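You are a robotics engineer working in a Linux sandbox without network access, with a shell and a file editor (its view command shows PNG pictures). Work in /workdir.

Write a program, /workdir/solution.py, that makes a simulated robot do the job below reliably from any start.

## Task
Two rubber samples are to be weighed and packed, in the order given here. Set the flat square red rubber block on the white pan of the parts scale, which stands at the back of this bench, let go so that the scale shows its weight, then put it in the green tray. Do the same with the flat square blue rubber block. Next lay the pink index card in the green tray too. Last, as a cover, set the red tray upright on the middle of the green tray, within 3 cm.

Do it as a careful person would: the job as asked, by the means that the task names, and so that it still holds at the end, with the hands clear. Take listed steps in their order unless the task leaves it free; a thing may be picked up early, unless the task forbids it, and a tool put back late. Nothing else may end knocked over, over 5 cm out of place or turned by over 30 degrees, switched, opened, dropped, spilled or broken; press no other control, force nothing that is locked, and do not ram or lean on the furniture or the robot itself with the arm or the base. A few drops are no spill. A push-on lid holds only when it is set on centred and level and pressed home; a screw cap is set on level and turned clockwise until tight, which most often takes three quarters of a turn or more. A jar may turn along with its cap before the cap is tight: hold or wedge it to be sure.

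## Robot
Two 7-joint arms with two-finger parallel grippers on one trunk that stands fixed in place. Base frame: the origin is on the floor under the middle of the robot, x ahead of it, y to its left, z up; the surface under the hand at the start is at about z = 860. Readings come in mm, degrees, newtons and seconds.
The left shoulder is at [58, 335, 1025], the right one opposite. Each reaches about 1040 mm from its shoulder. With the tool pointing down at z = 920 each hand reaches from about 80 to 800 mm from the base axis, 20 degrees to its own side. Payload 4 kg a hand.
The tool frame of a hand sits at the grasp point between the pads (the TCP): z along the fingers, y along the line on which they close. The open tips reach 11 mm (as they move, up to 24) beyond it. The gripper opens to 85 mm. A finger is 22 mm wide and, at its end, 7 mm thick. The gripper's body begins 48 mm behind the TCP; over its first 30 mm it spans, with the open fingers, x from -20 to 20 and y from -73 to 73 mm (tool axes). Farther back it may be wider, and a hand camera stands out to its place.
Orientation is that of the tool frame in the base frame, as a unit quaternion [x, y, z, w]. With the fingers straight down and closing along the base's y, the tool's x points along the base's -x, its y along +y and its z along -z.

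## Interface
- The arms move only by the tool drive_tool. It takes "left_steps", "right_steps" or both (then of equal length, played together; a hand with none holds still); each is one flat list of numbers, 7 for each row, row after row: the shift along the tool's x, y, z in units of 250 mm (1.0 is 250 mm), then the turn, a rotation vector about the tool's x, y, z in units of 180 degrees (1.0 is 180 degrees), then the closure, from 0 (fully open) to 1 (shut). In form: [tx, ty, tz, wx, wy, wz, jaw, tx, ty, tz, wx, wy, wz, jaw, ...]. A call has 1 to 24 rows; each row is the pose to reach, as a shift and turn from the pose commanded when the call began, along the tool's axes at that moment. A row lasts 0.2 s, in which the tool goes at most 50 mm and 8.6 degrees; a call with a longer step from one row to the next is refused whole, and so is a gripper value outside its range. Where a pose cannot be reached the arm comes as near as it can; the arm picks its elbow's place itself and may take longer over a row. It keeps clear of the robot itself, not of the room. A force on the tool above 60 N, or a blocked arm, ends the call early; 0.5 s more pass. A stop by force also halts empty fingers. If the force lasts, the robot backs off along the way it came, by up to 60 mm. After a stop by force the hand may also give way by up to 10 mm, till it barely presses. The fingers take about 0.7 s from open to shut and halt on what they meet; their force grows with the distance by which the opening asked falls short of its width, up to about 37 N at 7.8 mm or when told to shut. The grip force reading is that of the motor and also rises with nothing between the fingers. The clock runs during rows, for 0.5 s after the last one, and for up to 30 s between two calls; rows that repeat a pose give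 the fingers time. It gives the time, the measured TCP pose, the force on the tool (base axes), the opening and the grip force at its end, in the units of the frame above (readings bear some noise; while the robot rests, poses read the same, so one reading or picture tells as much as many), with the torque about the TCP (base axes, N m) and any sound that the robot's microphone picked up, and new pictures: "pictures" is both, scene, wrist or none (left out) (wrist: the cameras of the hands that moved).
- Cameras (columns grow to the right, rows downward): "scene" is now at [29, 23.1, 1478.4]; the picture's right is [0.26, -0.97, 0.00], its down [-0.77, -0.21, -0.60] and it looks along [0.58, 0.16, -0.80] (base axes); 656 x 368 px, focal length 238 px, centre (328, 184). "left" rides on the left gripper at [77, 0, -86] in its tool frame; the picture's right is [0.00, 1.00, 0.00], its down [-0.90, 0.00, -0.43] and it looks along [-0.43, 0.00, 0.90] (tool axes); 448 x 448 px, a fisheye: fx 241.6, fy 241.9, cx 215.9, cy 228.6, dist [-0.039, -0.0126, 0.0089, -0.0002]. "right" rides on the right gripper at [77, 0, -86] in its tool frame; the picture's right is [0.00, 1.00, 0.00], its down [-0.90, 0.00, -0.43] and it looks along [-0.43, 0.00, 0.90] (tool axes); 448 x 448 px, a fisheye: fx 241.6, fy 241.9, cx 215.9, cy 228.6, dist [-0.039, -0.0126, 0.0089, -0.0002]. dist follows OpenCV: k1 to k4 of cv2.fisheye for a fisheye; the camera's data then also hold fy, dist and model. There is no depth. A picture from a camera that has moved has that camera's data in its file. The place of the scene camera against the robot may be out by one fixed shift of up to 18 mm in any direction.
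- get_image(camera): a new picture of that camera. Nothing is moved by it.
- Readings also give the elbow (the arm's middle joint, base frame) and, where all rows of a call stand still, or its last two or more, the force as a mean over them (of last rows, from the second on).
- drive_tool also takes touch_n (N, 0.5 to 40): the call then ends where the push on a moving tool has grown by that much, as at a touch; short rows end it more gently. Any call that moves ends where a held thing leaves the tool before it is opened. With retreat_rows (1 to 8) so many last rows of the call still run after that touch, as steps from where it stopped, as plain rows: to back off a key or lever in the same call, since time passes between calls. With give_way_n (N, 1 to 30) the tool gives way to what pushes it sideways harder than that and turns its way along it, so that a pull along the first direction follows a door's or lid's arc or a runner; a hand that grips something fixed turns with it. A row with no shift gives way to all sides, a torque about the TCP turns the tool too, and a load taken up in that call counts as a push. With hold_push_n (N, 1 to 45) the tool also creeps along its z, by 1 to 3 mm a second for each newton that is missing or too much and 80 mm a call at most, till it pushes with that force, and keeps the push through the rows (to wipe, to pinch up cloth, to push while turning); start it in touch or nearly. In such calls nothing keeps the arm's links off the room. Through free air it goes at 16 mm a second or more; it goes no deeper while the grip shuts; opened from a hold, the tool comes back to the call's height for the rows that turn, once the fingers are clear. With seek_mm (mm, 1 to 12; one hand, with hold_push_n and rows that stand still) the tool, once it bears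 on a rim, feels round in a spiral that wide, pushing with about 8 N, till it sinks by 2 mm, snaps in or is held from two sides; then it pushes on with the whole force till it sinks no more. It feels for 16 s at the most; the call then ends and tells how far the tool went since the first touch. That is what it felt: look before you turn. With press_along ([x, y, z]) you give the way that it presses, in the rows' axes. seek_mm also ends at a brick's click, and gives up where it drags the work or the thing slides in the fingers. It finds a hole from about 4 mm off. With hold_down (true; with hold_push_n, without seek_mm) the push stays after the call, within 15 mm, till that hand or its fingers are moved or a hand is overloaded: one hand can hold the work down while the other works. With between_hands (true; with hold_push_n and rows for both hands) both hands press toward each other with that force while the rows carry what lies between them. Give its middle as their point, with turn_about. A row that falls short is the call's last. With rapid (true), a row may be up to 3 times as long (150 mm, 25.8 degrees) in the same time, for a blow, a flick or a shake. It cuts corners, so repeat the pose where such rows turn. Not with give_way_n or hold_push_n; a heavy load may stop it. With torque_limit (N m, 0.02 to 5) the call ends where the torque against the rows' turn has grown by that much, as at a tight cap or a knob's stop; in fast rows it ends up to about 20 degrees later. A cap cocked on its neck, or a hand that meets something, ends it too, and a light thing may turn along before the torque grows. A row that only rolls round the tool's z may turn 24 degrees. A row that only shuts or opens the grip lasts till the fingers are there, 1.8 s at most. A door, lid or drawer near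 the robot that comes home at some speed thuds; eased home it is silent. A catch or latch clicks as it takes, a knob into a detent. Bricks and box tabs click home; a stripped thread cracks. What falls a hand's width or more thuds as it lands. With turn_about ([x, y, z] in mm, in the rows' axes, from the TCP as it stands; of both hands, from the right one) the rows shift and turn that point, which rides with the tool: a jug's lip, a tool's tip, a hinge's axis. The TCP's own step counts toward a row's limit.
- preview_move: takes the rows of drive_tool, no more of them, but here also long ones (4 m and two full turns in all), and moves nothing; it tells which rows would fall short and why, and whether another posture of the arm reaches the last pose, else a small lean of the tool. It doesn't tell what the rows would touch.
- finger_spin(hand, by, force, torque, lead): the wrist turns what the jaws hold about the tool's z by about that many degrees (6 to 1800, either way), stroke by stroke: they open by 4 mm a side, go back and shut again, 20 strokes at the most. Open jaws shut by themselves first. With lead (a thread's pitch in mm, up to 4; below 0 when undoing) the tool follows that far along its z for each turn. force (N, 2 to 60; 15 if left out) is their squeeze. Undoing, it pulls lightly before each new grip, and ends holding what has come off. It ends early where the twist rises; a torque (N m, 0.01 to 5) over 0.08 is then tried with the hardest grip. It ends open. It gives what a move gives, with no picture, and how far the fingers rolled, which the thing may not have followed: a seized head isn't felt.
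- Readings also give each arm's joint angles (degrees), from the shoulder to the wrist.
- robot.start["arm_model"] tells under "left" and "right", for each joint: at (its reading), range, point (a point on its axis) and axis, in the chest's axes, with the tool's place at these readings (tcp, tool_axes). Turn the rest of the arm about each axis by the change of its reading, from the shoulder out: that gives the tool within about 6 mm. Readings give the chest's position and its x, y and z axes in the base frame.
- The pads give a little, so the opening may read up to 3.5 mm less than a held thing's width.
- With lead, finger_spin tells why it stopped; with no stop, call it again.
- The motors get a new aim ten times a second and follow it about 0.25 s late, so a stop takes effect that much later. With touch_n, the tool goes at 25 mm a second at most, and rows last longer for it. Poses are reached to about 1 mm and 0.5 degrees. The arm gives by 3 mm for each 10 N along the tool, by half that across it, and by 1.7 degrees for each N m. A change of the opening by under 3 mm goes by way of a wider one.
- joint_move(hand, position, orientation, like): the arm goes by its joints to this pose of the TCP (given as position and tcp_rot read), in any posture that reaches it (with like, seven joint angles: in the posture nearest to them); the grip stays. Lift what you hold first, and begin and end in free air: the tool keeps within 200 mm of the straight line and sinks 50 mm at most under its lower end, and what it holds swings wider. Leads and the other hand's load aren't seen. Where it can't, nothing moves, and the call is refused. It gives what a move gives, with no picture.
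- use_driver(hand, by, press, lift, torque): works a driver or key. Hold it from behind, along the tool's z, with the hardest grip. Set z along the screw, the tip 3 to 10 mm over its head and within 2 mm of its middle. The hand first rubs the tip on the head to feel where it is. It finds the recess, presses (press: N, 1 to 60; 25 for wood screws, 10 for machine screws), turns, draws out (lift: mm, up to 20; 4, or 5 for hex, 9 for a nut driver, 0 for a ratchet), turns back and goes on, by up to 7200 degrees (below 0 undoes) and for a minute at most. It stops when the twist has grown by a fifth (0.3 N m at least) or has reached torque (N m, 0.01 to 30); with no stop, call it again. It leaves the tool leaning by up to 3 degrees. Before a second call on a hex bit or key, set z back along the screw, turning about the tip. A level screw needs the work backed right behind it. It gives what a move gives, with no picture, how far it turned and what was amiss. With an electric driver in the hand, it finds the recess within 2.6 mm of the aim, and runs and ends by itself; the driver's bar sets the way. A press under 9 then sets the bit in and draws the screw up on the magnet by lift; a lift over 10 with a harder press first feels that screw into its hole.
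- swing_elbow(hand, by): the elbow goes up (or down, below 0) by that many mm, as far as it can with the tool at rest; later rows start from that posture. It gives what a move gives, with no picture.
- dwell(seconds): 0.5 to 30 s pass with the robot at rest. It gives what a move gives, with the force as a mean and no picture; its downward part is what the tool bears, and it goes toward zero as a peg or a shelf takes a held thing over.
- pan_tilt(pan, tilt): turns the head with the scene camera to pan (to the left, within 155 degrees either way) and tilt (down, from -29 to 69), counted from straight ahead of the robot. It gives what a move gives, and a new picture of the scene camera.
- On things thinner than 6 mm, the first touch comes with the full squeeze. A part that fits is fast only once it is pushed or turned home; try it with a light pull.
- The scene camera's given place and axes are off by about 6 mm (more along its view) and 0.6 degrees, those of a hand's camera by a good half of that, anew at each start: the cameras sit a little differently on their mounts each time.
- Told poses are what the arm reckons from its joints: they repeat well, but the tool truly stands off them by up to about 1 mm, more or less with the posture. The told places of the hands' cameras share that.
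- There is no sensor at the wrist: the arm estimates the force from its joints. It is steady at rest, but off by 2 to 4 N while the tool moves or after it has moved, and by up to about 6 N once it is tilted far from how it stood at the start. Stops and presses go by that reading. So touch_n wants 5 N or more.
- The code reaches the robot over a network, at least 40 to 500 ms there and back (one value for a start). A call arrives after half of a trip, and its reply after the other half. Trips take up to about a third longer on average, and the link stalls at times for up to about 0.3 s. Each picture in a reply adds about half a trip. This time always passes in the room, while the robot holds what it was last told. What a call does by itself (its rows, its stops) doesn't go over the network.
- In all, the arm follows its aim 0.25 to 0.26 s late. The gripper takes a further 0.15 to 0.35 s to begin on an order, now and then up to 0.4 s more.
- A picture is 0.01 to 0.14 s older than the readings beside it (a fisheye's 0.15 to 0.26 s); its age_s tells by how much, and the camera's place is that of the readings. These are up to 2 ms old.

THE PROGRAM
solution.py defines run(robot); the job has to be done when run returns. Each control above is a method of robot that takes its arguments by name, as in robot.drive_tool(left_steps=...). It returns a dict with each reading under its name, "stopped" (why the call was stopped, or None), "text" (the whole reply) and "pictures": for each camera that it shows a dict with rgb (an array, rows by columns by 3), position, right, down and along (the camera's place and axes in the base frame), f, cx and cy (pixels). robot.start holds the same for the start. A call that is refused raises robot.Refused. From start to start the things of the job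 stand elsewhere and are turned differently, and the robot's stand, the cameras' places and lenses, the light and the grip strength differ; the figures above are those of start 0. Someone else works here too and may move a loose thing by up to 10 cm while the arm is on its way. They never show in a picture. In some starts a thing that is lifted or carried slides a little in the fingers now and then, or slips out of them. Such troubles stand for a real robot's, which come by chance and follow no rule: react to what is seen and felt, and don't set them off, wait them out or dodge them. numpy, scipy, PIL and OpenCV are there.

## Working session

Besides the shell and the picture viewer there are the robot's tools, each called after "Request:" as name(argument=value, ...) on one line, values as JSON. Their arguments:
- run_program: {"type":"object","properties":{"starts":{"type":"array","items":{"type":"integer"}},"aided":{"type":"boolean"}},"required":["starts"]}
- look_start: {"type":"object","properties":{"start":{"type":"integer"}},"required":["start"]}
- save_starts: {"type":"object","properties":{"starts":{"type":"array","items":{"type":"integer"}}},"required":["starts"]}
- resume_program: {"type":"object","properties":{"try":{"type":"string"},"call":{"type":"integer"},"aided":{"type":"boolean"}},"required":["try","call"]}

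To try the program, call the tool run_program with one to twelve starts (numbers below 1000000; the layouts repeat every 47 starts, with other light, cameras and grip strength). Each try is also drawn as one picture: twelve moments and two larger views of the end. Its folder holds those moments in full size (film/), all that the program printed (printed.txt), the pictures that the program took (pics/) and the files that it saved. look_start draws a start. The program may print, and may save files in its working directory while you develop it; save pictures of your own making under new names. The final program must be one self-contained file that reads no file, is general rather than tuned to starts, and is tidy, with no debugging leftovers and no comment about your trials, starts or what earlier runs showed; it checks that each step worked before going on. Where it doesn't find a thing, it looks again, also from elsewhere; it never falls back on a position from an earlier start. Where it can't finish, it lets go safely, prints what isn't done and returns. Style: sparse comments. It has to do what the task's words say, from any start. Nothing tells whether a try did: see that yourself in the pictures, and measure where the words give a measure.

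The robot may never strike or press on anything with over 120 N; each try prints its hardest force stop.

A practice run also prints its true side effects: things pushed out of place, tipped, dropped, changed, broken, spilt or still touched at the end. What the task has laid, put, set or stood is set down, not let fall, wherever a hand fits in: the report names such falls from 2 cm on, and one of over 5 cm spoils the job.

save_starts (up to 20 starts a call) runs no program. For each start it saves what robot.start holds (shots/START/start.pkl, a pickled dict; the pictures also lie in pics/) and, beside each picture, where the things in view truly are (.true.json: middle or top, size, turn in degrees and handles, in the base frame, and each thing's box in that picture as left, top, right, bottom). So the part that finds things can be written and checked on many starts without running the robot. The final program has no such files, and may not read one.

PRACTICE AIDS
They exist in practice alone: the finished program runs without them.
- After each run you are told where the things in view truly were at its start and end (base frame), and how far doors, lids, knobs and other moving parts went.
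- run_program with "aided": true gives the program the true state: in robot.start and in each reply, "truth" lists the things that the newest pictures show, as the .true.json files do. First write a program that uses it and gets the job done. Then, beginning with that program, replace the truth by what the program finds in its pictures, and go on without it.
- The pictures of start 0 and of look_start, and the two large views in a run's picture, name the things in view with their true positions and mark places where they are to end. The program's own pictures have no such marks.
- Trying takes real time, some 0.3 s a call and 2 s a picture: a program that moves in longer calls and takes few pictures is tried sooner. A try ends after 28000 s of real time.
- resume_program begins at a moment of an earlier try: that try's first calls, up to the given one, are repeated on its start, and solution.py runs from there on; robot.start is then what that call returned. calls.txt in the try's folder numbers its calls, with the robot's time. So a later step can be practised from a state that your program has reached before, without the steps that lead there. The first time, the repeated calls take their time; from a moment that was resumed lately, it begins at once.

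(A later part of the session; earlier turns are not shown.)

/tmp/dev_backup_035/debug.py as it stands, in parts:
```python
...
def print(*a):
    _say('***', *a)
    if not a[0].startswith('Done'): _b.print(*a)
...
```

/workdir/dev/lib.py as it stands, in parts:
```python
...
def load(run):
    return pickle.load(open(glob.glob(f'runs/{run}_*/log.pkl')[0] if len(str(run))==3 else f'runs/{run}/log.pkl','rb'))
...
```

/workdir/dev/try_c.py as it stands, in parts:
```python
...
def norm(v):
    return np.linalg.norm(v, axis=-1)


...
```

Request:
run_program(starts=[2063,2064,2065,2066,2067,2068,2069,2070,2071,2072,2073,2074])

```text
start 2063: the program ran to its end; ended at 345 s after 198 calls; force stops 0; side effects: none; picture: runs/044_start2063/film.png
truly, at the start (base frame, mm): rubber sample middle [945.0, 51.0, 868.0], turned -86.0 degrees; parts scale pan top [535.0, -305.0, 898.0], turned 180.0 degrees; green parts tray middle [700.0, 80.0, 877.0], turned 101.0 degrees; rubber sample middle [290.0, 181.0, 868.0], turned 11.0 degrees; index card middle [492.0, 164.0, 861.0], turned 69.0 degrees; red parts tray middle [516.0, -61.0, 877.0], turned -110.0 degrees; parts scale power switch middle [408.0, -238.0, 927.0], turned to 44.0 degrees (shut 0.0, open 44.0); parts scale tare button middle [355.0, -239.0, 917.0], slid to -0.0 (shut 0.0, open 3.0); parts scale hold button middle [302.0, -239.0, 917.0], slid to -0.0 (shut 0.0, open 3.0); nose cone middle [290.0, -138.0, 897.0], turned 177.0 degrees; parts scale load cell middle [535.0, -305.0, 895.0], slid to 0.0 (shut -1.0, open 4.0); rubber stamp middle [290.0, 50.0, 899.0], turned 180.0 degrees; parts scale cord middle [345.0, -464.0, 874.0]; parts scale plug middle [335.0, -546.0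, 960.0], turned 180.0 degrees; servo tester pulse dial middle [743.0, -236.0, 921.0], turned to 0.0 degrees (shut 0.0, open 100.0)
truly, at the end (base frame, mm): parts scale pan top [535.0, -305.0, 898.0], turned 180.0 degrees; green parts tray middle [700.0, 80.0, 877.0], turned 101.0 degrees; red parts tray middle [700.0, 80.0, 912.0], turned -79.0 degrees; parts scale plug middle [335.0, -546.0, 960.0], turned 180.0 degrees; servo middle [810.0, -148.0, 878.0], turned 175.0 degrees; parts scale cord middle [345.0, -464.0, 874.0]; servo tester pulse dial middle [743.0, -236.0, 921.0], turned to 0.0 degrees (shut 0.0, open 100.0); servo middle [890.0, -148.0, 878.0], turned -173.0 degrees; rubber stamp middle [290.0, 50.0, 899.0], turned 180.0 degrees; parts scale power switch middle [408.0, -238.0, 927.0], turned to 44.0 degrees (shut 0.0, open 44.0); parts scale load cell middle [535.0, -305.0, 895.0], slid to -0.0 (shut -1.0, open 4.0); servo tester middle [820.0, -280.0, 920.0], turned 180.0 degrees; servo middle [970.0, -148.0, 878.0], turned -178.0 degrees; parts scale hold button middle [302.0, -239.0, 917.0], slid to -0.0 (shut 0.0, open 3.0); parts scale tare button middle [355.0, -239.0, 917.0], slid to -0.0 (shut 0.0, open 3.0)
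truly, parts that move: parts scale power switch turns from 0 (shut) to 44 (open) degrees: 44 at the start, 44 to 44 on the way, 44 at the end; parts scale tare button slides from 0 (shut) to 3 (open) mm: -0 at the start, -0 to -0 on the way, -0 at the end; parts scale hold button slides from 0 (shut) to 3 (open) mm: -0 at the start, -0 to -0 on the way, -0 at the end; parts scale load cell slides from -1 (shut) to 4 (open) mm: 0 at the start, 0 to 0.2 on the way, -0 at the end; servo tester pulse dial turns from 0 (shut) to 100 (open) degrees: 0 at the start, 0 to 0 on the way, 0 at the end; servo tester power switch turns from 0 (shut) to 44 (open) degrees: -0 at the start, -0 to -0 on the way, -0 at the end; hardness tester zero button slides from 0 (shut) to 3 (open) mm: -0 at the start, -0 to -0 on the way, -0 at the end; hardness tester ram slides from 0 (shut) to 46 (open) mm: 0 at the start, 0 to 0 on the way, 0 at the end
Setback: the index card slipped out of the fingers.
Done.

start 2064: the program ran to its end; ended at 316 s after 183 calls; force stops 0; side effects: none; picture: runs/044_start2064/film.png
truly, at the start (base frame, mm): rubber sample middle [635.0, 164.0, 868.0], turned -22.0 degrees; parts scale pan top [535.0, -305.0, 898.0], turned -180.0 degrees; green parts tray middle [683.0, 4.0, 877.0], turned -67.0 degrees; rubber sample middle [303.0, 222.0, 868.0], turned -115.0 degrees; index card middle [502.0, 168.0, 861.0], turned -161.0 degrees; red parts tray middle [503.0, -122.0, 877.0], turned 174.0 degrees; parts scale power switch middle [408.0, -238.0, 927.0], turned to 44.0 degrees (shut 0.0, open 44.0); parts scale tare button middle [355.0, -239.0, 917.0], slid to -0.0 (shut 0.0, open 3.0); parts scale hold button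 middle [302.0, -239.0, 917.0], slid to -0.0 (shut 0.0, open 3.0); nose cone middle [322.0, -90.0, 897.0], turned 177.0 degrees; rubber stamp middle [290.0, 50.0, 899.0], turned -180.0 degrees; parts scale load cell middle [535.0, -305.0, 895.0], slid to 0.0 (shut -1.0, open 4.0)
truly, at the end (base frame, mm): parts scale pan top [535.0, -305.0, 898.0], turned -180.0 degrees; green parts tray middle [683.0, 4.0, 877.0], turned -67.0 degrees; red parts tray middle [683.0, 4.0, 912.0], turned 112.0 degrees; parts scale plug middle [335.0, -546.0, 960.0], turned 180.0 degrees; servo tester pulse dial middle [743.0, -236.0, 921.0], turned to 0.0 degrees (shut 0.0, open 100.0); servo middle [842.0, -100.0, 878.0], turned 175.0 degrees; parts scale power switch middle [408.0, -238.0, 927.0], turned to 44.0 degrees (shut 0.0, open 44.0); parts scale cord middle [346.0, -464.0, 874.0]; parts scale load cell middle [535.0, -305.0, 895.0], slid to -0.0 (shut -1.0, open 4.0); servo middle [922.0, -100.0, 878.0], turned -173.0 degrees; nose cone middle [322.0, -90.0, 897.0], turned 177.0 degrees; servo tester middle [820.0, -280.0, 920.0], turned 180.0 degrees; parts scale tare button middle [355.0, -239.0, 917.0], slid to -0.0 (shut 0.0, open 3.0); rubber stamp middle [290.0, 50.0, 899.0], turned -180.0 degrees; parts scale hold button middle [302.0, -239.0, 917.0], slid to -0.0 (shut 0.0, open 3.0); servo middle [1002.0, -100.0, 878.0], turned -178.0 degrees
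truly, parts that move: parts scale power switch turns from 0 (shut) to 44 (open) degrees: 44 at the start, 44 to 44 on the way, 44 at the end; parts scale tare button slides from 0 (shut) to 3 (open) mm: -0 at the start, -0 to -0 on the way, -0 at the end; parts scale hold button slides from 0 (shut) to 3 (open) mm: -0 at the start, -0 to -0 on the way, -0 at the end; parts scale load cell slides from -1 (shut) to 4 (open) mm: 0 at the start, 0 to 0.2 on the way, -0 at the end; servo tester pulse dial turns from 0 (shut) to 100 (open) degrees: 0 at the start, 0 to 0 on the way, 0 at the end; servo tester power switch turns from 0 (shut) to 44 (open) degrees: -0 at the start, -0 to -0 on the way, -0 at the end; preparation bench spare motor drawer slides from 0 (shut) to 328 (open) mm: 0 at the start, 0 to 0 on the way, 0 at the end; preparation bench coax adapter drawer slides from 0 (shut) to 328 (open) mm: 0 at the start, 0 to 0 on the way, 0 at the end
Done.

start 2065: the program ran to its end; ended at 388 s after 217 calls; force stops 0; side effects: none; picture: runs/044_start2065/film.png
truly, at the start (base frame, mm): rubber sample middle [973.0, 190.0, 868.0], turned 34.0 degrees; parts scale pan top [535.0, -305.0, 898.0], turned -180.0 degrees; green parts tray middle [626.0, 99.0, 877.0], turned 163.0 degrees; rubber sample middle [370.0, 153.0, 868.0], turned 25.0 degrees; index card middle [500.0, 237.0, 861.0], turned -180.0 degrees; red parts tray middle [577.0, -96.0, 877.0], turned -9.0 degrees; parts scale power switch middle [408.0, -238.0, 927.0], turned to 44.0 degrees (shut 0.0, open 44.0); parts scale tare button middle [355.0, -239.0, 917.0], slid to -0.0 (shut 0.0, open 3.0); parts scale hold button middle [302.0, -239.0, 917.0],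 slid to -0.0 (shut 0.0, open 3.0); rubber stamp middle [290.0, 50.0, 899.0], turned -180.0 degrees; nose cone middle [290.0, -23.0, 897.0], turned 177.0 degrees; parts scale load cell middle [535.0, -305.0, 895.0], slid to 0.0 (shut -1.0, open 4.0); parts scale cord middle [346.0, -464.0, 874.0]
truly, at the end (base frame, mm): parts scale pan top [535.0, -305.0, 898.0], turned -180.0 degrees; green parts tray middle [627.0, 99.0, 877.0], turned 163.0 degrees; red parts tray middle [627.0, 99.0, 912.0], turned -17.0 degrees; parts scale plug middle [335.0, -546.0, 960.0], turned 180.0 degrees; servo middle [810.0, -33.0, 878.0], turned 175.0 degrees; parts scale cord middle [346.0, -464.0, 874.0]; servo middle [890.0, -33.0, 878.0], turned -173.0 degrees; rubber stamp middle [290.0, 50.0, 899.0], turned -180.0 degrees; servo middle [970.0, -33.0, 878.0], turned -178.0 degrees; servo tester pulse dial middle [743.0, -236.0, 921.0], turned to 0.0 degrees (shut 0.0, open 100.0); nose cone middle [290.0, -23.0, 897.0], turned 177.0 degrees; parts scale hold button middle [302.0, -239.0, 917.0], slid to -0.0 (shut 0.0, open 3.0); parts scale tare button middle [355.0, -239.0, 917.0], slid to -0.0 (shut 0.0, open 3.0)
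truly, parts that move: parts scale power switch turns from 0 (shut) to 44 (open) degrees: 44 at the start, 44 to 44 on the way, 44 at the end; parts scale tare button slides from 0 (shut) to 3 (open) mm: -0 at the start, -0 to -0 on the way, -0 at the end; parts scale hold button slides from 0 (shut) to 3 (open) mm: -0 at the start, -0 to -0 on the way, -0 at the end; parts scale load cell slides from -1 (shut) to 4 (open) mm: 0 at the start, 0 to 0.3 on the way, -0 at the end; servo tester pulse dial turns from 0 (shut) to 100 (open) degrees: 0 at the start, 0 to 0 on the way, 0 at the end; servo tester power switch turns from 0 (shut) to 44 (open) degrees: -0 at the start, -0 to -0 on the way, -0 at the end; hardness tester zero button slides from 0 (shut) to 3 (open) mm: -0 at the start, -0 to -0 on the way, -0 at the end
Done.

start 2066: the program ran to its end; ended at 473 s after 241 calls; force stops 0; side effects: none; picture: runs/044_start2066/film.png
truly, at the start (base frame, mm): rubber sample middle [906.0, 48.0, 868.0], turned 69.0 degrees; parts scale pan top [535.0, -305.0, 898.0], turned 180.0 degrees; green parts tray middle [665.0, 38.0, 877.0], turned 159.0 degrees; rubber sample middle [328.0, 146.0, 868.0], turned 172.0 degrees; index card middle [497.0, 217.0, 861.0], turned 150.0 degrees; red parts tray middle [429.0, -69.0, 877.0], turned -98.0 degrees; parts scale power switch middle [408.0, -238.0, 927.0], turned to 44.0 degrees (shut 0.0, open 44.0); parts scale tare button middle [355.0, -239.0, 917.0], slid to -0.0 (shut 0.0, open 3.0); parts scale hold button middle [302.0, -239.0, 917.0], slid to -0.0 (shut 0.0, open 3.0); rubber stamp middle [290.0, 50.0, 899.0], turned 180.0 degrees; parts scale load cell middle [535.0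, -305.0, 895.0], slid to 0.0 (shut -1.0, open 4.0); nose cone middle [290.0, -138.0, 897.0], turned 177.0 degrees; parts scale plug middle [335.0, -546.0, 960.0], turned 180.0 degrees; parts scale cord middle [345.0, -464.0, 874.0]; servo tester pulse dial middle [743.0, -236.0, 921.0], turned to 0.0 degrees (shut 0.0, open 100.0)
truly, at the end (base frame, mm): parts scale pan top [535.0, -305.0, 898.0], turned 180.0 degrees; green parts tray middle [666.0, 38.0, 877.0], turned 159.0 degrees; red parts tray middle [666.0, 37.0, 912.0], turned -21.0 degrees; parts scale plug middle [335.0, -546.0, 960.0], turned 180.0 degrees; servo middle [810.0, -148.0, 878.0], turned 175.0 degrees; parts scale cord middle [345.0, -464.0, 874.0]; servo tester pulse dial middle [743.0, -236.0, 921.0], turned to 0.0 degrees (shut 0.0, open 100.0); servo middle [890.0, -148.0, 878.0], turned -173.0 degrees; servo middle [970.0, -148.0, 878.0], turned -178.0 degrees; servo tester middle [820.0, -280.0, 920.0], turned 180.0 degrees; parts scale hold button middle [302.0, -239.0, 917.0], slid to -0.0 (shut 0.0, open 3.0); rubber stamp middle [290.0, 50.0, 899.0], turned 180.0 degrees; parts scale tare button middle [355.0, -239.0, 917.0], slid to -0.0 (shut 0.0, open 3.0)
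truly, parts that move: parts scale power switch turns from 0 (shut) to 44 (open) degrees: 44 at the start, 44 to 44 on the way, 44 at the end; parts scale tare button slides from 0 (shut) to 3 (open) mm: -0 at the start, -0 to -0 on the way, -0 at the end; parts scale hold button slides from 0 (shut) to 3 (open) mm: -0 at the start, -0 to -0 on the way, -0 at the end; parts scale load cell slides from -1 (shut) to 4 (open) mm: 0 at the start, 0 to 0.2 on the way, -0 at the end; servo tester pulse dial turns from 0 (shut) to 100 (open) degrees: 0 at the start, 0 to 0 on the way, 0 at the end; servo tester power switch turns from 0 (shut) to 44 (open) degrees: -0 at the start, -0 to -0 on the way, -0 at the end; hardness tester zero button slides from 0 (shut) to 3 (open) mm: -0 at the start, -0 to -0 on the way, -0 at the end; hardness tester ram slides from 0 (shut) to 46 (open) mm: 0 at the start, 0 to 0 on the way, 0 at the end
Done.

start 2067: the program ran to its end; ended at 351 s after 184 calls; force stops 0; side effects: none; picture: runs/044_start2067/film.png
truly, at the start (base frame, mm): rubber sample middle [646.0, 113.0, 868.0], turned -39.0 degrees; parts scale pan top [535.0, -205.0, 898.0], turned 180.0 degrees; green parts tray middle [724.0, 285.0, 877.0], turned 7.0 degrees; rubber sample middle [303.0, 281.0, 868.0], turned -144.0 degrees; index card middle [444.0, 283.0, 861.0], turned -86.0 degrees; red parts tray middle [505.0, 103.0, 877.0], turned 149.0 degrees; parts scale power switch middle [408.0, -138.0, 927.0], turned to 44.0 degrees (shut 0.0, open 44.0); parts scale tare button middle [355.0, -139.0, 917.0], slid to -0.0 (shut 0.0, open 3.0); parts scale hold button middle [302.0, -139.0, 917.0], slid to -0.0 (shut 0.0,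 open 3.0); nose cone middle [339.0, 10.0, 897.0], turned 177.0 degrees; rubber stamp middle [290.0, 150.0, 899.0], turned 180.0 degrees; parts scale load cell middle [535.0, -205.0, 895.0], slid to 0.0 (shut -1.0, open 4.0); parts scale cord middle [345.0, -364.0, 874.0]; parts scale plug middle [335.0, -446.0, 960.0], turned 180.0 degrees; servo tester pulse dial middle [743.0, -136.0, 921.0], turned to 0.0 degrees (shut 0.0, open 100.0)
truly, at the end (base frame, mm): parts scale pan top [535.0, -205.0, 898.0], turned 180.0 degrees; green parts tray middle [724.0, 285.0, 877.0], turned 7.0 degrees; red parts tray middle [725.0, 286.0, 912.0], turned -173.0 degrees; parts scale plug middle [335.0, -446.0, 960.0], turned 180.0 degrees; parts scale cord middle [345.0, -364.0, 874.0]; servo middle [859.0, 0.0, 878.0], turned 175.0 degrees
truly, parts that move: parts scale power switch turns from 0 (shut) to 44 (open) degrees: 44 at the start, 44 to 44 on the way, 44 at the end; parts scale tare button slides from 0 (shut) to 3 (open) mm: -0 at the start, -0 to -0 on the way, -0 at the end; parts scale hold button slides from 0 (shut) to 3 (open) mm: -0 at the start, -0 to -0 on the way, -0 at the end; parts scale load cell slides from -1 (shut) to 4 (open) mm: 0 at the start, 0 to 0.3 on the way, -0 at the end; servo tester pulse dial turns from 0 (shut) to 100 (open) degrees: 0 at the start, 0 to 0 on the way, 0 at the end; servo tester power switch turns from 0 (shut) to 44 (open) degrees: -0 at the start, -0 to -0 on the way, -0 at the end; servo tester pointer turns from -50 (shut) to 50 (open) degrees: 0 at the start, 0 to 0 on the way, 0 at the end; hardness tester zero button slides from 0 (shut) to 3 (open) mm: -0 at the start, -0 to -0 on the way, -0 at the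 end
Setback: the index card slipped out of the fingers.
Done.

start 2068: the program ran to its end; ended at 432 s after 238 calls; force stops 0; side effects: none; picture: runs/044_start2068/film.png
truly, at the start (base frame, mm): rubber sample middle [976.0, 216.0, 868.0], turned 55.0 degrees; parts scale pan top [535.0, -255.0, 898.0], turned 180.0 degrees; green parts tray middle [649.0, 95.0, 877.0], turned 3.0 degrees; rubber sample middle [400.0, 292.0, 868.0], turned 9.0 degrees; index card middle [554.0, 255.0, 861.0], turned -8.0 degrees; red parts tray middle [493.0, -74.0, 877.0], turned -88.0 degrees; parts scale power switch middle [408.0, -188.0, 927.0], turned to 44.0 degrees (shut 0.0, open 44.0); parts scale tare button middle [355.0, -189.0, 917.0], slid to -0.0 (shut 0.0, open 3.0); parts scale hold button middle [302.0, -189.0, 917.0], slid to -0.0 (shut 0.0, open 3.0); rubber stamp middle [290.0, 100.0, 899.0], turned 180.0 degrees; nose cone middle [290.0, 0.0, 897.0], turned 177.0 degrees; parts scale load cell middle [535.0, -255.0, 895.0], slid to 0.0 (shut -1.0, open 4.0); parts scale cord middle [345.0, -414.0, 874.0]; parts scale plug middle [335.0, -496.0, 960.0], turned 180.0 degrees
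truly, at the end (base frame, mm): parts scale pan top [535.0, -255.0, 898.0], turned 180.0 degrees; green parts tray middle [649.0, 96.0, 877.0], turned 4.0 degrees; red parts tray middle [649.0, 96.0, 912.0], turned 3.0 degrees; parts scale plug middle [335.0, -496.0, 960.0], turned 180.0 degrees; servo middle [810.0, -10.0, 878.0], turned 175.0 degrees; servo tester pulse dial middle [743.0, -186.0, 921.0], turned to 0.0 degrees (shut 0.0, open 100.0); servo middle [890.0, -10.0, 878.0], turned -173.0 degrees; servo tester power switch middle [823.0, -180.0, 920.0], turned to -0.0 degrees (shut 0.0, open 44.0); parts scale load cell middle [535.0, -255.0, 895.0], slid to -0.0 (shut -1.0, open 4.0); servo tester middle [820.0, -230.0, 920.0], turned 180.0 degrees; parts scale cord middle [345.0, -414.0, 874.0]; servo middle [970.0, -10.0, 878.0], turned -178.0 degrees; parts scale tare button middle [355.0, -189.0, 917.0], slid to -0.0 (shut 0.0, open 3.0); nose cone middle [290.0, 0.0, 897.0], turned 177.0 degrees; rubber stamp middle [290.0, 100.0, 899.0], turned 180.0 degrees; parts scale hold button middle [302.0, -189.0, 917.0], slid to -0.0 (shut 0.0, open 3.0)
truly, parts that move: parts scale power switch turns from 0 (shut) to 44 (open) degrees: 44 at the start, 44 to 44 on the way, 44 at the end; parts scale tare button slides from 0 (shut) to 3 (open) mm: -0 at the start, -0 to -0 on the way, -0 at the end; parts scale hold button slides from 0 (shut) to 3 (open) mm: -0 at the start, -0 to -0 on the way, -0 at the end; parts scale load cell slides from -1 (shut) to 4 (open) mm: 0 at the start, 0 to 0.2 on the way, -0 at the end; servo tester pulse dial turns from 0 (shut) to 100 (open) degrees: 0 at the start, 0 to 0 on the way, 0 at the end; servo tester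 power switch turns from 0 (shut) to 44 (open) degrees: -0 at the start, -0 to -0 on the way, -0 at the end; hardness tester zero button slides from 0 (shut) to 3 (open) mm: -0 at the start, -0 to -0 on the way, -0 at the end; servo tester pointer turns from -50 (shut) to 50 (open) degrees: 0 at the start, 0 to 0 on the way, 0 at the end
Setback: the red block slipped out of the fingers.
Done.

start 2069: the program ran to its end; ended at 311 s after 183 calls; force stops 0; side effects: none; picture: runs/044_start2069/film.png
truly, at the start (base frame, mm): rubber sample middle [748.0, 263.0, 868.0], turned -13.0 degrees; parts scale pan top [485.0, -255.0, 898.0], turned 180.0 degrees; green parts tray middle [660.0, 108.0, 877.0], turned -107.0 degrees; rubber sample middle [295.0, 196.0, 868.0], turned -47.0 degrees; index card middle [491.0, 251.0, 861.0], turned -155.0 degrees; red parts tray middle [448.0, 31.0, 877.0], turned -16.0 degrees; parts scale power switch middle [358.0, -188.0, 927.0], turned to 44.0 degrees (shut 0.0, open 44.0); parts scale tare button middle [305.0, -189.0, 917.0], slid to -0.0 (shut 0.0, open 3.0); parts scale load cell middle [485.0, -255.0, 895.0], slid to 0.0 (shut -1.0, open 4.0); parts scale hold button middle [252.0, -189.0, 917.0], slid to -0.0 (shut 0.0, open 3.0); nose cone middle [293.0, -40.0, 897.0], turned 177.0 degrees; servo tester pulse dial middle [693.0, -186.0, 921.0], turned to 0.0 degrees (shut 0.0, open 100.0); parts scale cord middle [295.0, -414.0, 874.0]; rubber stamp middle [240.0, 100.0, 899.0], turned 180.0 degrees; servo tester middle [770.0, -230.0, 920.0], turned 180.0 degrees; servo tester power switch middle [773.0, -180.0, 920.0], turned to -0.0 degrees (shut 0.0, open 44.0)
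truly, at the end (base frame, mm): parts scale pan top [485.0, -255.0, 898.0], turned 180.0 degrees; green parts tray middle [661.0, 108.0, 877.0], turned -107.0 degrees; red parts tray middle [661.0, 108.0, 912.0], turned 73.0 degrees; parts scale plug middle [285.0, -496.0, 960.0], turned 180.0 degrees; servo middle [813.0, -50.0, 878.0], turned 175.0 degrees; servo tester pulse dial middle [693.0, -186.0, 921.0], turned to 0.0 degrees (shut 0.0, open 100.0); parts scale cord middle [295.0, -414.0, 874.0]; servo middle [893.0, -50.0, 878.0], turned -173.0 degrees; nose cone middle [293.0, -40.0, 897.0], turned 177.0 degrees; rubber stamp middle [240.0, 100.0, 899.0], turned 180.0 degrees; parts scale power switch middle [358.0, -188.0, 927.0], turned to 44.0 degrees (shut 0.0, open 44.0); servo tester middle [770.0, -230.0, 920.0], turned 180.0 degrees; parts scale load cell middle [485.0, -255.0, 895.0], slid to -0.0 (shut -1.0, open 4.0)
truly, parts that move: parts scale power switch turns from 0 (shut) to 44 (open) degrees: 44 at the start, 44 to 44 on the way, 44 at the end; parts scale tare button slides from 0 (shut) to 3 (open) mm: -0 at the start, -0 to -0 on the way, -0 at the end; parts scale load cell slides from -1 (shut) to 4 (open) mm: 0 at the start, 0 to 0.2 on the way, -0 at the end; parts scale hold button slides from 0 (shut) to 3 (open) mm: -0 at the start, -0 to -0 on the way, -0 at the end; servo tester pulse dial turns from 0 (shut) to 100 (open) degrees: 0 at the start, 0 to 0 on the way, 0 at the end; servo tester power switch turns from 0 (shut) to 44 (open) degrees: -0 at the start, -0 to -0 on the way, -0 at the end; preparation bench spare motor drawer slides from 0 (shut) to 328 (open) mm: 0 at the start, 0 to 0 on the way, 0 at the end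; hardness tester zero button slides from 0 (shut) to 3 (open) mm: -0 at the start, -0 to -0 on the way, -0 at the end
Done.

start 2070: the program ran to its end; ended at 323 s after 184 calls; force stops 0; side effects: none; picture: runs/044_start2070/film.png
truly, at the start (base frame, mm): rubber sample middle [913.0, 205.0, 868.0], turned -6.0 degrees; parts scale pan top [485.0, -255.0, 898.0], turned 180.0 degrees; green parts tray middle [615.0, 130.0, 877.0], turned -62.0 degrees; rubber sample middle [375.0, 86.0, 868.0], turned 128.0 degrees; index card middle [392.0, 267.0, 861.0], turned -70.0 degrees; red parts tray middle [337.0, -69.0, 877.0], turned 107.0 degrees; parts scale power switch middle [358.0, -188.0, 927.0], turned to 44.0 degrees (shut 0.0, open 44.0); parts scale tare button middle [305.0, -189.0, 917.0], slid to -0.0 (shut 0.0, open 3.0); parts scale load cell middle [485.0, -255.0, 895.0], slid to 0.0 (shut -1.0, open 4.0); parts scale hold button middle [252.0, -189.0, 917.0], slid to -0.0 (shut 0.0, open 3.0); servo tester pulse dial middle [693.0, -186.0, 921.0], turned to 0.0 degrees (shut 0.0, open 100.0); rubber stamp middle [240.0, 100.0, 899.0], turned 180.0 degrees; nose cone middle [193.0, -40.0, 897.0], turned 177.0 degrees; servo middle [713.0, -50.0, 878.0], turned 175.0 degrees; servo tester middle [770.0, -230.0, 920.0], turned 180.0 degrees; parts scale cord middle [295.0, -414.0, 874.0]
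truly, at the end (base frame, mm): parts scale pan top [485.0, -255.0, 898.0], turned 180.0 degrees; green parts tray middle [615.0, 130.0, 877.0], turned -62.0 degrees; red parts tray middle [615.0, 130.0, 912.0], turned 118.0 degrees; parts scale plug middle [285.0, -496.0, 960.0], turned 180.0 degrees; servo middle [713.0, -50.0, 878.0], turned 175.0 degrees; servo middle [793.0, -50.0, 878.0], turned -173.0 degrees; servo tester pulse dial middle [693.0, -186.0, 921.0], turned to 0.0 degrees (shut 0.0, open 100.0); parts scale cord middle [295.0, -414.0, 874.0]; rubber stamp middle [240.0, 100.0, 899.0], turned 180.0 degrees; servo middle [873.0, -50.0, 878.0], turned -178.0 degrees; parts scale load cell middle [485.0, -255.0, 895.0], slid to -0.0 (shut -1.0, open 4.0); parts scale tare button middle [305.0, -189.0, 917.0], slid to -0.0 (shut 0.0, open 3.0); servo tester middle [770.0, -230.0, 920.0], turned 180.0 degrees; nose cone middle [193.0, -40.0, 897.0], turned 177.0 degrees
truly, parts that move: parts scale power switch turns from 0 (shut) to 44 (open) degrees: 44 at the start, 44 to 44 on the way, 44 at the end; parts scale tare button slides from 0 (shut) to 3 (open) mm: -0 at the start, -0 to -0 on the way, -0 at the end; parts scale load cell slides from -1 (shut) to 4 (open) mm: 0 at the start, 0 to 0.3 on the way, -0 at the end; parts scale hold button slides from 0 (shut) to 3 (open) mm: -0 at the start, -0 to -0 on the way, -0 at the end; servo tester pulse dial turns from 0 (shut) to 100 (open) degrees: 0 at the start, 0 to 0 on the way, 0 at the end; servo tester power switch turns from 0 (shut) to 44 (open) degrees: -0 at the start, -0 to -0 on the way, -0 at the end; hardness tester zero button slides from 0 (shut) to 3 (open) mm: -0 at the start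, -0 to -0 on the way, -0 at the end; hardness tester ram slides from 0 (shut) to 46 (open) mm: 0 at the start, 0 to 0 on the way, 0 at the end
Done.

start 2071: the program ran to its end; ended at 361 s after 183 calls; force stops 0; side effects: none; picture: runs/044_start2071/film.png
truly, at the start (base frame, mm): rubber sample middle [559.0, 229.0, 868.0], turned -69.0 degrees; parts scale pan top [485.0, -255.0, 898.0], turned 180.0 degrees; green parts tray middle [604.0, 77.0, 877.0], turned -132.0 degrees; rubber sample middle [322.0, 270.0, 868.0], turned -58.0 degrees; index card middle [368.0, 128.0, 861.0], turned -173.0 degrees; red parts tray middle [407.0, -43.0, 877.0], turned -110.0 degrees; parts scale power switch middle [358.0, -188.0, 927.0], turned to 44.0 degrees (shut 0.0, open 44.0); parts scale tare button middle [305.0, -189.0, 917.0], slid to -0.0 (shut 0.0, open 3.0); parts scale load cell middle [485.0, -255.0, 895.0], slid to 0.0 (shut -1.0, open 4.0); rubber stamp middle [240.0, 100.0, 899.0], turned 180.0 degrees; parts scale hold button middle [252.0, -189.0, 917.0], slid to -0.0 (shut 0.0, open 3.0); nose cone middle [240.0, 27.0, 897.0], turned 177.0 degrees; servo tester pulse dial middle [693.0, -186.0, 921.0], turned to 0.0 degrees (shut 0.0, open 100.0); servo tester power switch middle [773.0, -180.0, 920.0], turned to -0.0 degrees (shut 0.0, open 44.0); servo tester middle [770.0, -230.0, 920.0], turned 180.0 degrees; servo middle [760.0, 17.0, 878.0], turned 175.0 degrees
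truly, at the end (base frame, mm): parts scale pan top [485.0, -255.0, 898.0], turned 180.0 degrees; green parts tray middle [603.0, 78.0, 877.0], turned -132.0 degrees; red parts tray middle [604.0, 78.0, 912.0], turned -132.0 degrees; parts scale plug middle [285.0, -496.0, 960.0], turned 180.0 degrees; servo middle [760.0, 17.0, 878.0], turned 175.0 degrees; servo middle [840.0, 17.0, 878.0], turned -173.0 degrees; servo middle [920.0, 17.0, 878.0], turned -178.0 degrees; servo tester pulse dial middle [693.0, -186.0, 921.0], turned to 0.0 degrees (shut 0.0, open 100.0); parts scale cord middle [295.0, -414.0, 874.0]; servo tester middle [770.0, -230.0, 920.0], turned 180.0 degrees
truly, parts that move: parts scale power switch turns from 0 (shut) to 44 (open) degrees: 44 at the start, 44 to 44 on the way, 44 at the end; parts scale tare button slides from 0 (shut) to 3 (open) mm: -0 at the start, -0 to -0 on the way, -0 at the end; parts scale load cell slides from -1 (shut) to 4 (open) mm: 0 at the start, 0 to 0.2 on the way, -0 at the end; parts scale hold button slides from 0 (shut) to 3 (open) mm: -0 at the start, -0 to -0 on the way, -0 at the end; servo tester pulse dial turns from 0 (shut) to 100 (open) degrees: 0 at the start, 0 to 0 on the way, 0 at the end; servo tester power switch turns from 0 (shut) to 44 (open) degrees: -0 at the start, -0 to -0 on the way, -0 at the end; hardness tester zero button slides from 0 (shut) to 3 (open) mm: -0 at the start, -0 to -0 on the way, -0 at the end; hardness tester ram slides from 0 (shut) to 46 (open) mm: 0 at the start, 0 to 0 on the way, 0 at the end
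Done.

start 2072: the program ran to its end; ended at 409 s after 273 calls; force stops 0; side effects: none; picture: runs/044_start2072/film.png
truly, at the start (base frame, mm): rubber sample middle [607.0, 227.0, 868.0], turned 158.0 degrees; parts scale pan top [485.0, -255.0, 898.0], turned 180.0 degrees; green parts tray middle [723.0, 79.0, 877.0], turned -117.0 degrees; rubber sample middle [398.0, 79.0, 868.0], turned -70.0 degrees; index card middle [421.0, 259.0, 861.0], turned -26.0 degrees; red parts tray middle [445.0, -54.0, 877.0], turned -96.0 degrees; parts scale power switch middle [358.0, -188.0, 927.0], turned to 44.0 degrees (shut 0.0, open 44.0); parts scale tare button middle [305.0, -189.0, 917.0], slid to -0.0 (shut 0.0, open 3.0); parts scale hold button middle [252.0, -189.0, 917.0], slid to -0.0 (shut 0.0, open 3.0); nose cone middle [240.0, -73.0, 897.0], turned 177.0 degrees; parts scale load cell middle [485.0, -255.0, 895.0], slid to 0.0 (shut -1.0, open 4.0); rubber stamp middle [240.0, 100.0, 899.0], turned 180.0 degrees; servo tester pulse dial middle [693.0, -186.0, 921.0], turned to 0.0 degrees (shut 0.0, open 100.0); parts scale cord middle [295.0, -414.0, 874.0]; parts scale plug middle [285.0, -496.0, 960.0], turned 180.0 degrees
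truly, at the end (base frame, mm): parts scale pan top [485.0, -255.0, 898.0], turned 180.0 degrees; green parts tray middle [723.0, 79.0, 877.0], turned -117.0 degrees; red parts tray middle [724.0, 78.0, 912.0], turned -117.0 degrees; parts scale plug middle [285.0, -496.0, 960.0], turned 180.0 degrees; servo middle [760.0, -83.0, 878.0], turned 175.0 degrees; servo middle [840.0, -83.0, 878.0], turned -173.0 degrees; servo tester pulse dial middle [693.0, -186.0, 921.0], turned to 0.0 degrees (shut 0.0, open 100.0); servo tester power switch middle [773.0, -180.0, 920.0], turned to -0.0 degrees (shut 0.0, open 44.0); parts scale cord middle [295.0, -414.0, 874.0]; servo middle [920.0, -83.0, 878.0], turned -178.0 degrees; servo tester middle [770.0, -230.0, 920.0], turned 180.0 degrees; parts scale load cell middle [485.0, -255.0, 895.0], slid to -0.0 (shut -1.0, open 4.0)
truly, parts that move: parts scale power switch turns from 0 (shut) to 44 (open) degrees: 44 at the start, 44 to 44 on the way, 44 at the end; parts scale tare button slides from 0 (shut) to 3 (open) mm: -0 at the start, -0 to -0 on the way, -0 at the end; parts scale hold button slides from 0 (shut) to 3 (open) mm: -0 at the start, -0 to -0 on the way, -0 at the end; parts scale load cell slides from -1 (shut) to 4 (open) mm: 0 at the start, 0 to 0.3 on the way, -0 at the end; servo tester pulse dial turns from 0 (shut) to 100 (open) degrees: 0 at the start, 0 to 0 on the way, 0 at the end; servo tester power switch turns from 0 (shut) to 44 (open) degrees: -0 at the start, -0 to -0 on the way, -0 at the end; hardness tester zero button slides from 0 (shut) to 3 (open) mm: -0 at the start, -0 to -0 on the way, -0 at the end; hardness tester ram slides from 0 (shut) to 46 (open) mm: 0 at the start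, 0 to 0 on the way, 0 at the end
Setback: the blue block slipped out of the fingers.
Setback: the index card slipped out of the fingers.
Done.

start 2073: the program ran to its end; ended at 350 s after 203 calls; force stops 0; side effects: none; picture: runs/044_start2073/film.png
truly, at the start (base frame, mm): rubber sample middle [823.0, 193.0, 868.0], turned 33.0 degrees; parts scale pan top [485.0, -255.0, 898.0], turned 180.0 degrees; green parts tray middle [615.0, 243.0, 877.0], turned -155.0 degrees; rubber sample middle [319.0, 232.0, 868.0], turned -83.0 degrees; index card middle [430.0, 273.0, 861.0], turned -147.0 degrees; red parts tray middle [421.0, 93.0, 877.0], turned 178.0 degrees; parts scale power switch middle [358.0, -188.0, 927.0], turned to 44.0 degrees (shut 0.0, open 44.0); parts scale tare button middle [305.0, -189.0, 917.0], slid to -0.0 (shut 0.0, open 3.0); parts scale load cell middle [485.0, -255.0, 895.0], slid to 0.0 (shut -1.0, open 4.0); parts scale hold button middle [252.0, -189.0, 917.0], slid to -0.0 (shut 0.0, open 3.0); nose cone middle [240.0, 0.0, 897.0], turned 177.0 degrees; servo tester pulse dial middle [693.0, -186.0, 921.0], turned to 0.0 degrees (shut 0.0, open 100.0); rubber stamp middle [240.0, 100.0, 899.0], turned 180.0 degrees; servo tester power switch middle [773.0, -180.0, 920.0], turned to -0.0 degrees (shut 0.0, open 44.0); servo middle [760.0, -10.0, 878.0], turned 175.0 degrees; servo tester middle [770.0, -230.0, 920.0], turned 180.0 degrees
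truly, at the end (base frame, mm): parts scale pan top [485.0, -255.0, 898.0], turned 180.0 degrees; green parts tray middle [616.0, 242.0, 877.0], turned -155.0 degrees; red parts tray middle [617.0, 242.0, 912.0], turned -156.0 degrees; parts scale plug middle [285.0, -496.0, 960.0], turned 180.0 degrees; parts scale cord middle [295.0, -414.0, 874.0]; servo middle [760.0, -10.0, 878.0], turned 175.0 degrees; preparation bench spare motor drawer middle [480.0, 135.0, 693.0], slid to 0.0 (shut 0.0, open 328.0); servo middle [840.0, -10.0, 878.0], turned -173.0 degrees; rubber stamp middle [240.0, 100.0, 899.0], turned 180.0 degrees
truly, parts that move: parts scale power switch turns from 0 (shut) to 44 (open) degrees: 44 at the start, 44 to 44 on the way, 44 at the end; parts scale tare button slides from 0 (shut) to 3 (open) mm: -0 at the start, -0 to -0 on the way, -0 at the end; parts scale load cell slides from -1 (shut) to 4 (open) mm: 0 at the start, 0 to 0.3 on the way, -0 at the end; parts scale hold button slides from 0 (shut) to 3 (open) mm: -0 at the start, -0 to -0 on the way, -0 at the end; servo tester pulse dial turns from 0 (shut) to 100 (open) degrees: 0 at the start, 0 to 0 on the way, 0 at the end; servo tester power switch turns from 0 (shut) to 44 (open) degrees: -0 at the start, -0 to -0 on the way, -0 at the end; hardness tester zero button slides from 0 (shut) to 3 (open) mm: -0 at the start, -0 to -0 on the way, -0 at the end; hardness tester ram slides from 0 (shut) to 46 (open) mm: 0 at the start, 0 to 0 on the way, 0 at the end
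Setback: the red block slipped out of the fingers.
Done.

start 2074: the program ran to its end; ended at 327 s after 185 calls; force stops 0; side effects: none; picture: runs/044_start2074/film.png
truly, at the start (base frame, mm): rubber sample middle [964.0, 200.0, 868.0], turned 74.0 degrees; parts scale pan top [485.0, -255.0, 898.0], turned 180.0 degrees; green parts tray middle [625.0, 225.0, 877.0], turned -59.0 degrees; rubber sample middle [228.0, 203.0, 868.0], turned 83.0 degrees; index card middle [340.0, 225.0, 861.0], turned 58.0 degrees; red parts tray middle [444.0, -27.0, 877.0], turned 118.0 degrees; parts scale power switch middle [358.0, -188.0, 927.0], turned to 44.0 degrees (shut 0.0, open 44.0); parts scale tare button middle [305.0, -189.0, 917.0], slid to -0.0 (shut 0.0, open 3.0); parts scale load cell middle [485.0, -255.0, 895.0], slid to 0.0 (shut -1.0, open 4.0); parts scale hold button middle [252.0, -189.0, 917.0], slid to -0.0 (shut 0.0, open 3.0); servo tester pulse dial middle [693.0, -186.0, 921.0], turned to 0.0 degrees (shut 0.0, open 100.0); nose cone middle [240.0, 24.0, 897.0], turned 177.0 degrees; rubber stamp middle [240.0, 100.0, 899.0], turned 180.0 degrees; servo tester power switch middle [773.0, -180.0, 920.0], turned to -0.0 degrees (shut 0.0, open 44.0); servo tester middle [770.0, -230.0, 920.0], turned 180.0 degrees; servo middle [760.0, 14.0, 878.0], turned 175.0 degrees
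truly, at the end (base frame, mm): parts scale pan top [485.0, -255.0, 898.0], turned 180.0 degrees; green parts tray middle [625.0, 224.0, 877.0], turned -59.0 degrees; red parts tray middle [626.0, 224.0, 912.0], turned 121.0 degrees; parts scale plug middle [285.0, -496.0, 960.0], turned 180.0 degrees; servo middle [760.0, 14.0, 878.0], turned 175.0 degrees; parts scale cord middle [295.0, -414.0, 874.0]; servo middle [840.0, 14.0, 878.0], turned -173.0 degrees; rubber stamp middle [240.0, 100.0, 899.0], turned 180.0 degrees; nose cone middle [240.0, 24.0, 897.0], turned 177.0 degrees; servo tester pulse dial middle [693.0, -186.0, 921.0], turned to 0.0 degrees (shut 0.0, open 100.0); servo middle [920.0, 14.0, 878.0], turned -178.0 degrees
truly, parts that move: parts scale power switch turns from 0 (shut) to 44 (open) degrees: 44 at the start, 44 to 44 on the way, 44 at the end; parts scale tare button slides from 0 (shut) to 3 (open) mm: -0 at the start, -0 to -0 on the way, -0 at the end; parts scale load cell slides from -1 (shut) to 4 (open) mm: 0 at the start, 0 to 0.3 on the way, -0 at the end; parts scale hold button slides from 0 (shut) to 3 (open) mm: -0 at the start, -0 to -0 on the way, -0 at the end; servo tester pulse dial turns from 0 (shut) to 100 (open) degrees: 0 at the start, 0 to 0 on the way, 0 at the end; servo tester power switch turns from 0 (shut) to 44 (open) degrees: -0 at the start, -0 to -0 on the way, -0 at the end; hardness tester zero button slides from 0 (shut) to 3 (open) mm: -0 at the start, -0 to -0 on the way, -0 at the end; hardness tester ram slides from 0 (shut) to 46 (open) mm: 0 at the start, 0 to 0 on the way, 0 at the end
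Done.
```

```bash
cd /workdir && python3 dev/verify.py runs/044_* && ls -la dev/m.png && grep -c "" runs/044_*/printed.txt && cat runs/044_*/printed.txt | sort | uniq -c && md5sum solution.py runs/044_start2074/solution.py
```

```text
-rw-r--r-- 1 agent agent 1822508 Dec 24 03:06 dev/m.png
runs/044_start2063/printed.txt:2
runs/044_start2064/printed.txt:1
runs/044_start2065/printed.txt:1
runs/044_start2066/printed.txt:1
runs/044_start2067/printed.txt:2
runs/044_start2068/printed.txt:2
runs/044_start2069/printed.txt:1
runs/044_start2070/printed.txt:1
runs/044_start2071/printed.txt:1
runs/044_start2072/printed.txt:3
runs/044_start2073/printed.txt:2
runs/044_start2074/printed.txt:1
     12 Done.
      1 Setback: the blue block slipped out of the fingers.
      3 Setback: the index card slipped out of the fingers.
      2 Setback: the red block slipped out of the fingers.
6539a589b26dcd2a3dcb02bcb8c976c6  solution.py
6539a589b26dcd2a3dcb02bcb8c976c6  runs/044_start2074/solution.py
```

View /workdir/dev/m.png

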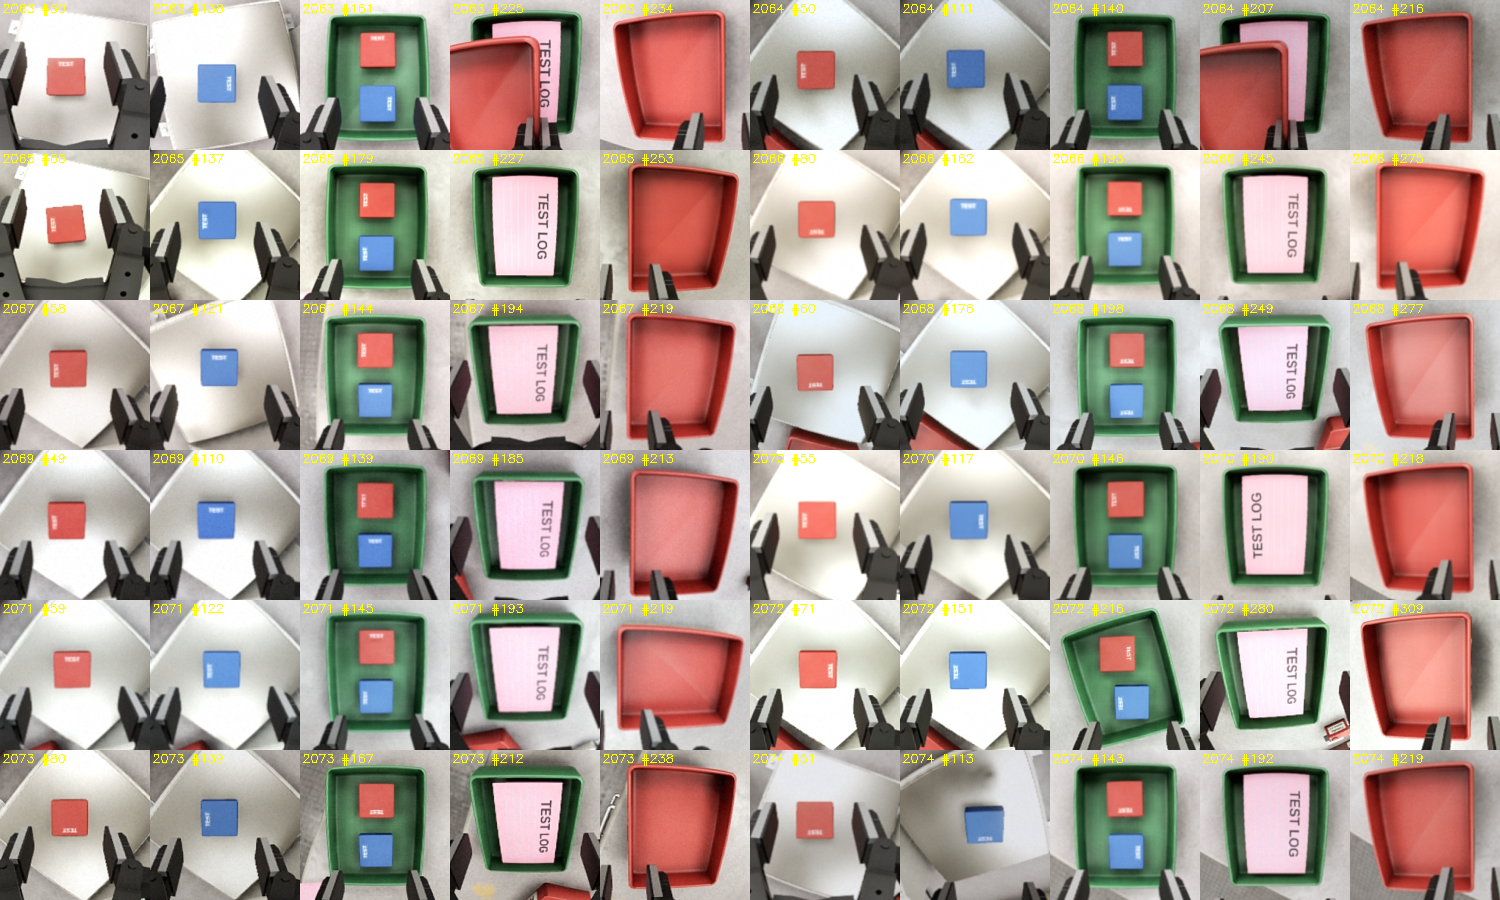

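View /workdir/runs/044_start2066/film.png

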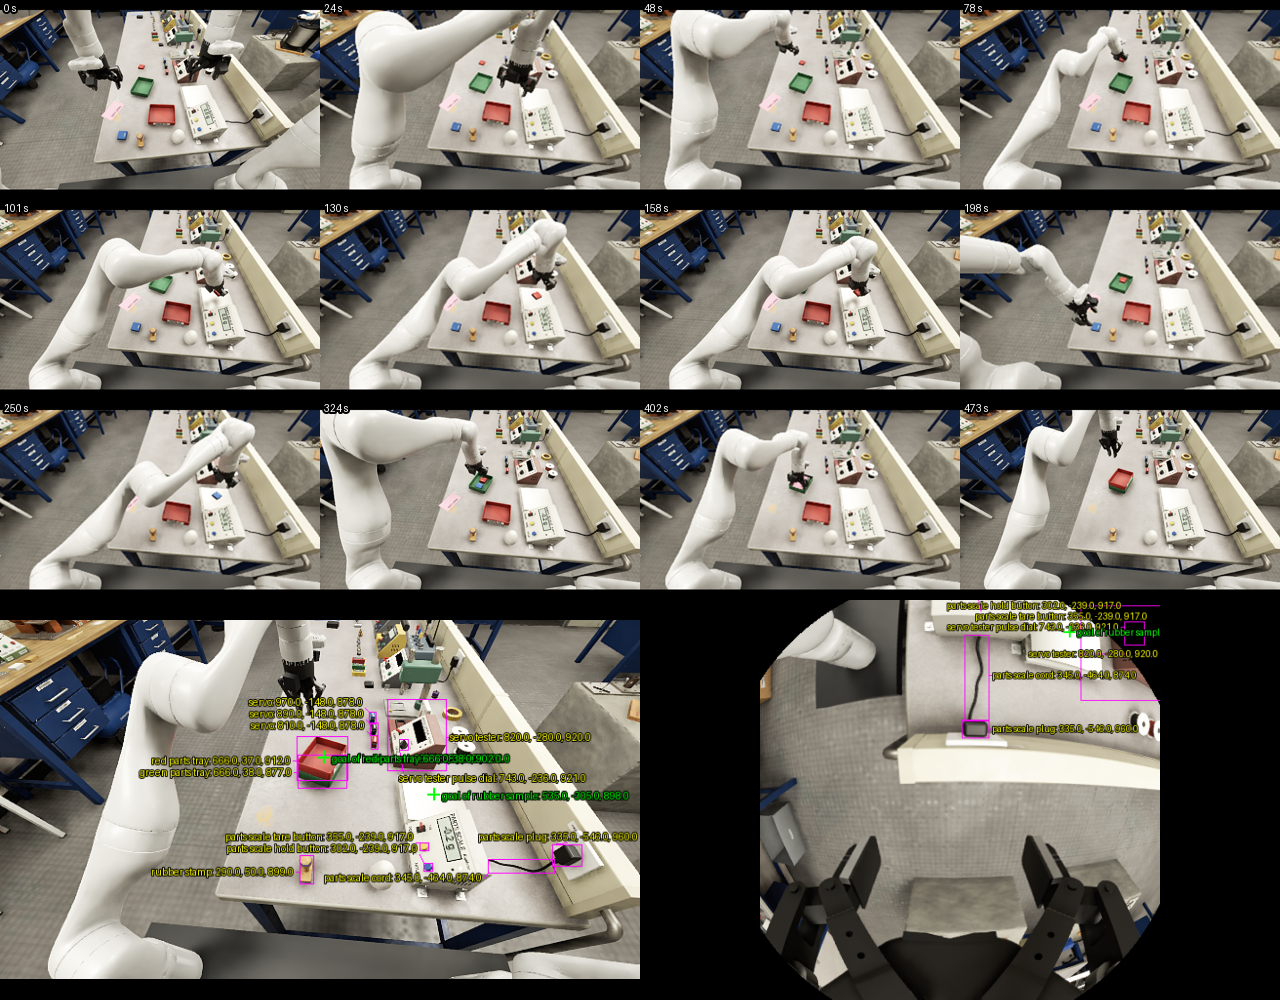

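```bash
cd /workdir && python3 - <<'E'
import glob,json,os,numpy as np
for s in ('044_start2064','044_start2065','044_start2066','041_start2019'):
    d='runs/'+s
    P=[np.array(json.load(open(f))['position']) for f in sorted(glob.glob(d+'/pics/*_left.json'))[1:]]
    again=sum(np.linalg.norm(a-b)<2 for a,b in zip(P,P[1:]))
    calls=[l.split()[-1] for l in open(d+'/calls.txt')]
    print(s,'calls',len(calls),'hand pictures',len(P),'retaken from the same place',again,'distinct',len(P)-again,'previews',calls.count('preview_move'),'dwells',calls.count('dwell'))
E
```

```text
044_start2064 calls 183 hand pictures 38 retaken from the same place 0 distinct 38 previews 20 dwells 2
044_start2065 calls 217 hand pictures 70 retaken from the same place 32 distinct 38 previews 20 dwells 2
044_start2066 calls 241 hand pictures 91 retaken from the same place 53 distinct 38 previews 20 dwells 2
041_start2019 calls 180 hand pictures 38 retaken from the same place 0 distinct 38 previews 20 dwells 2
```

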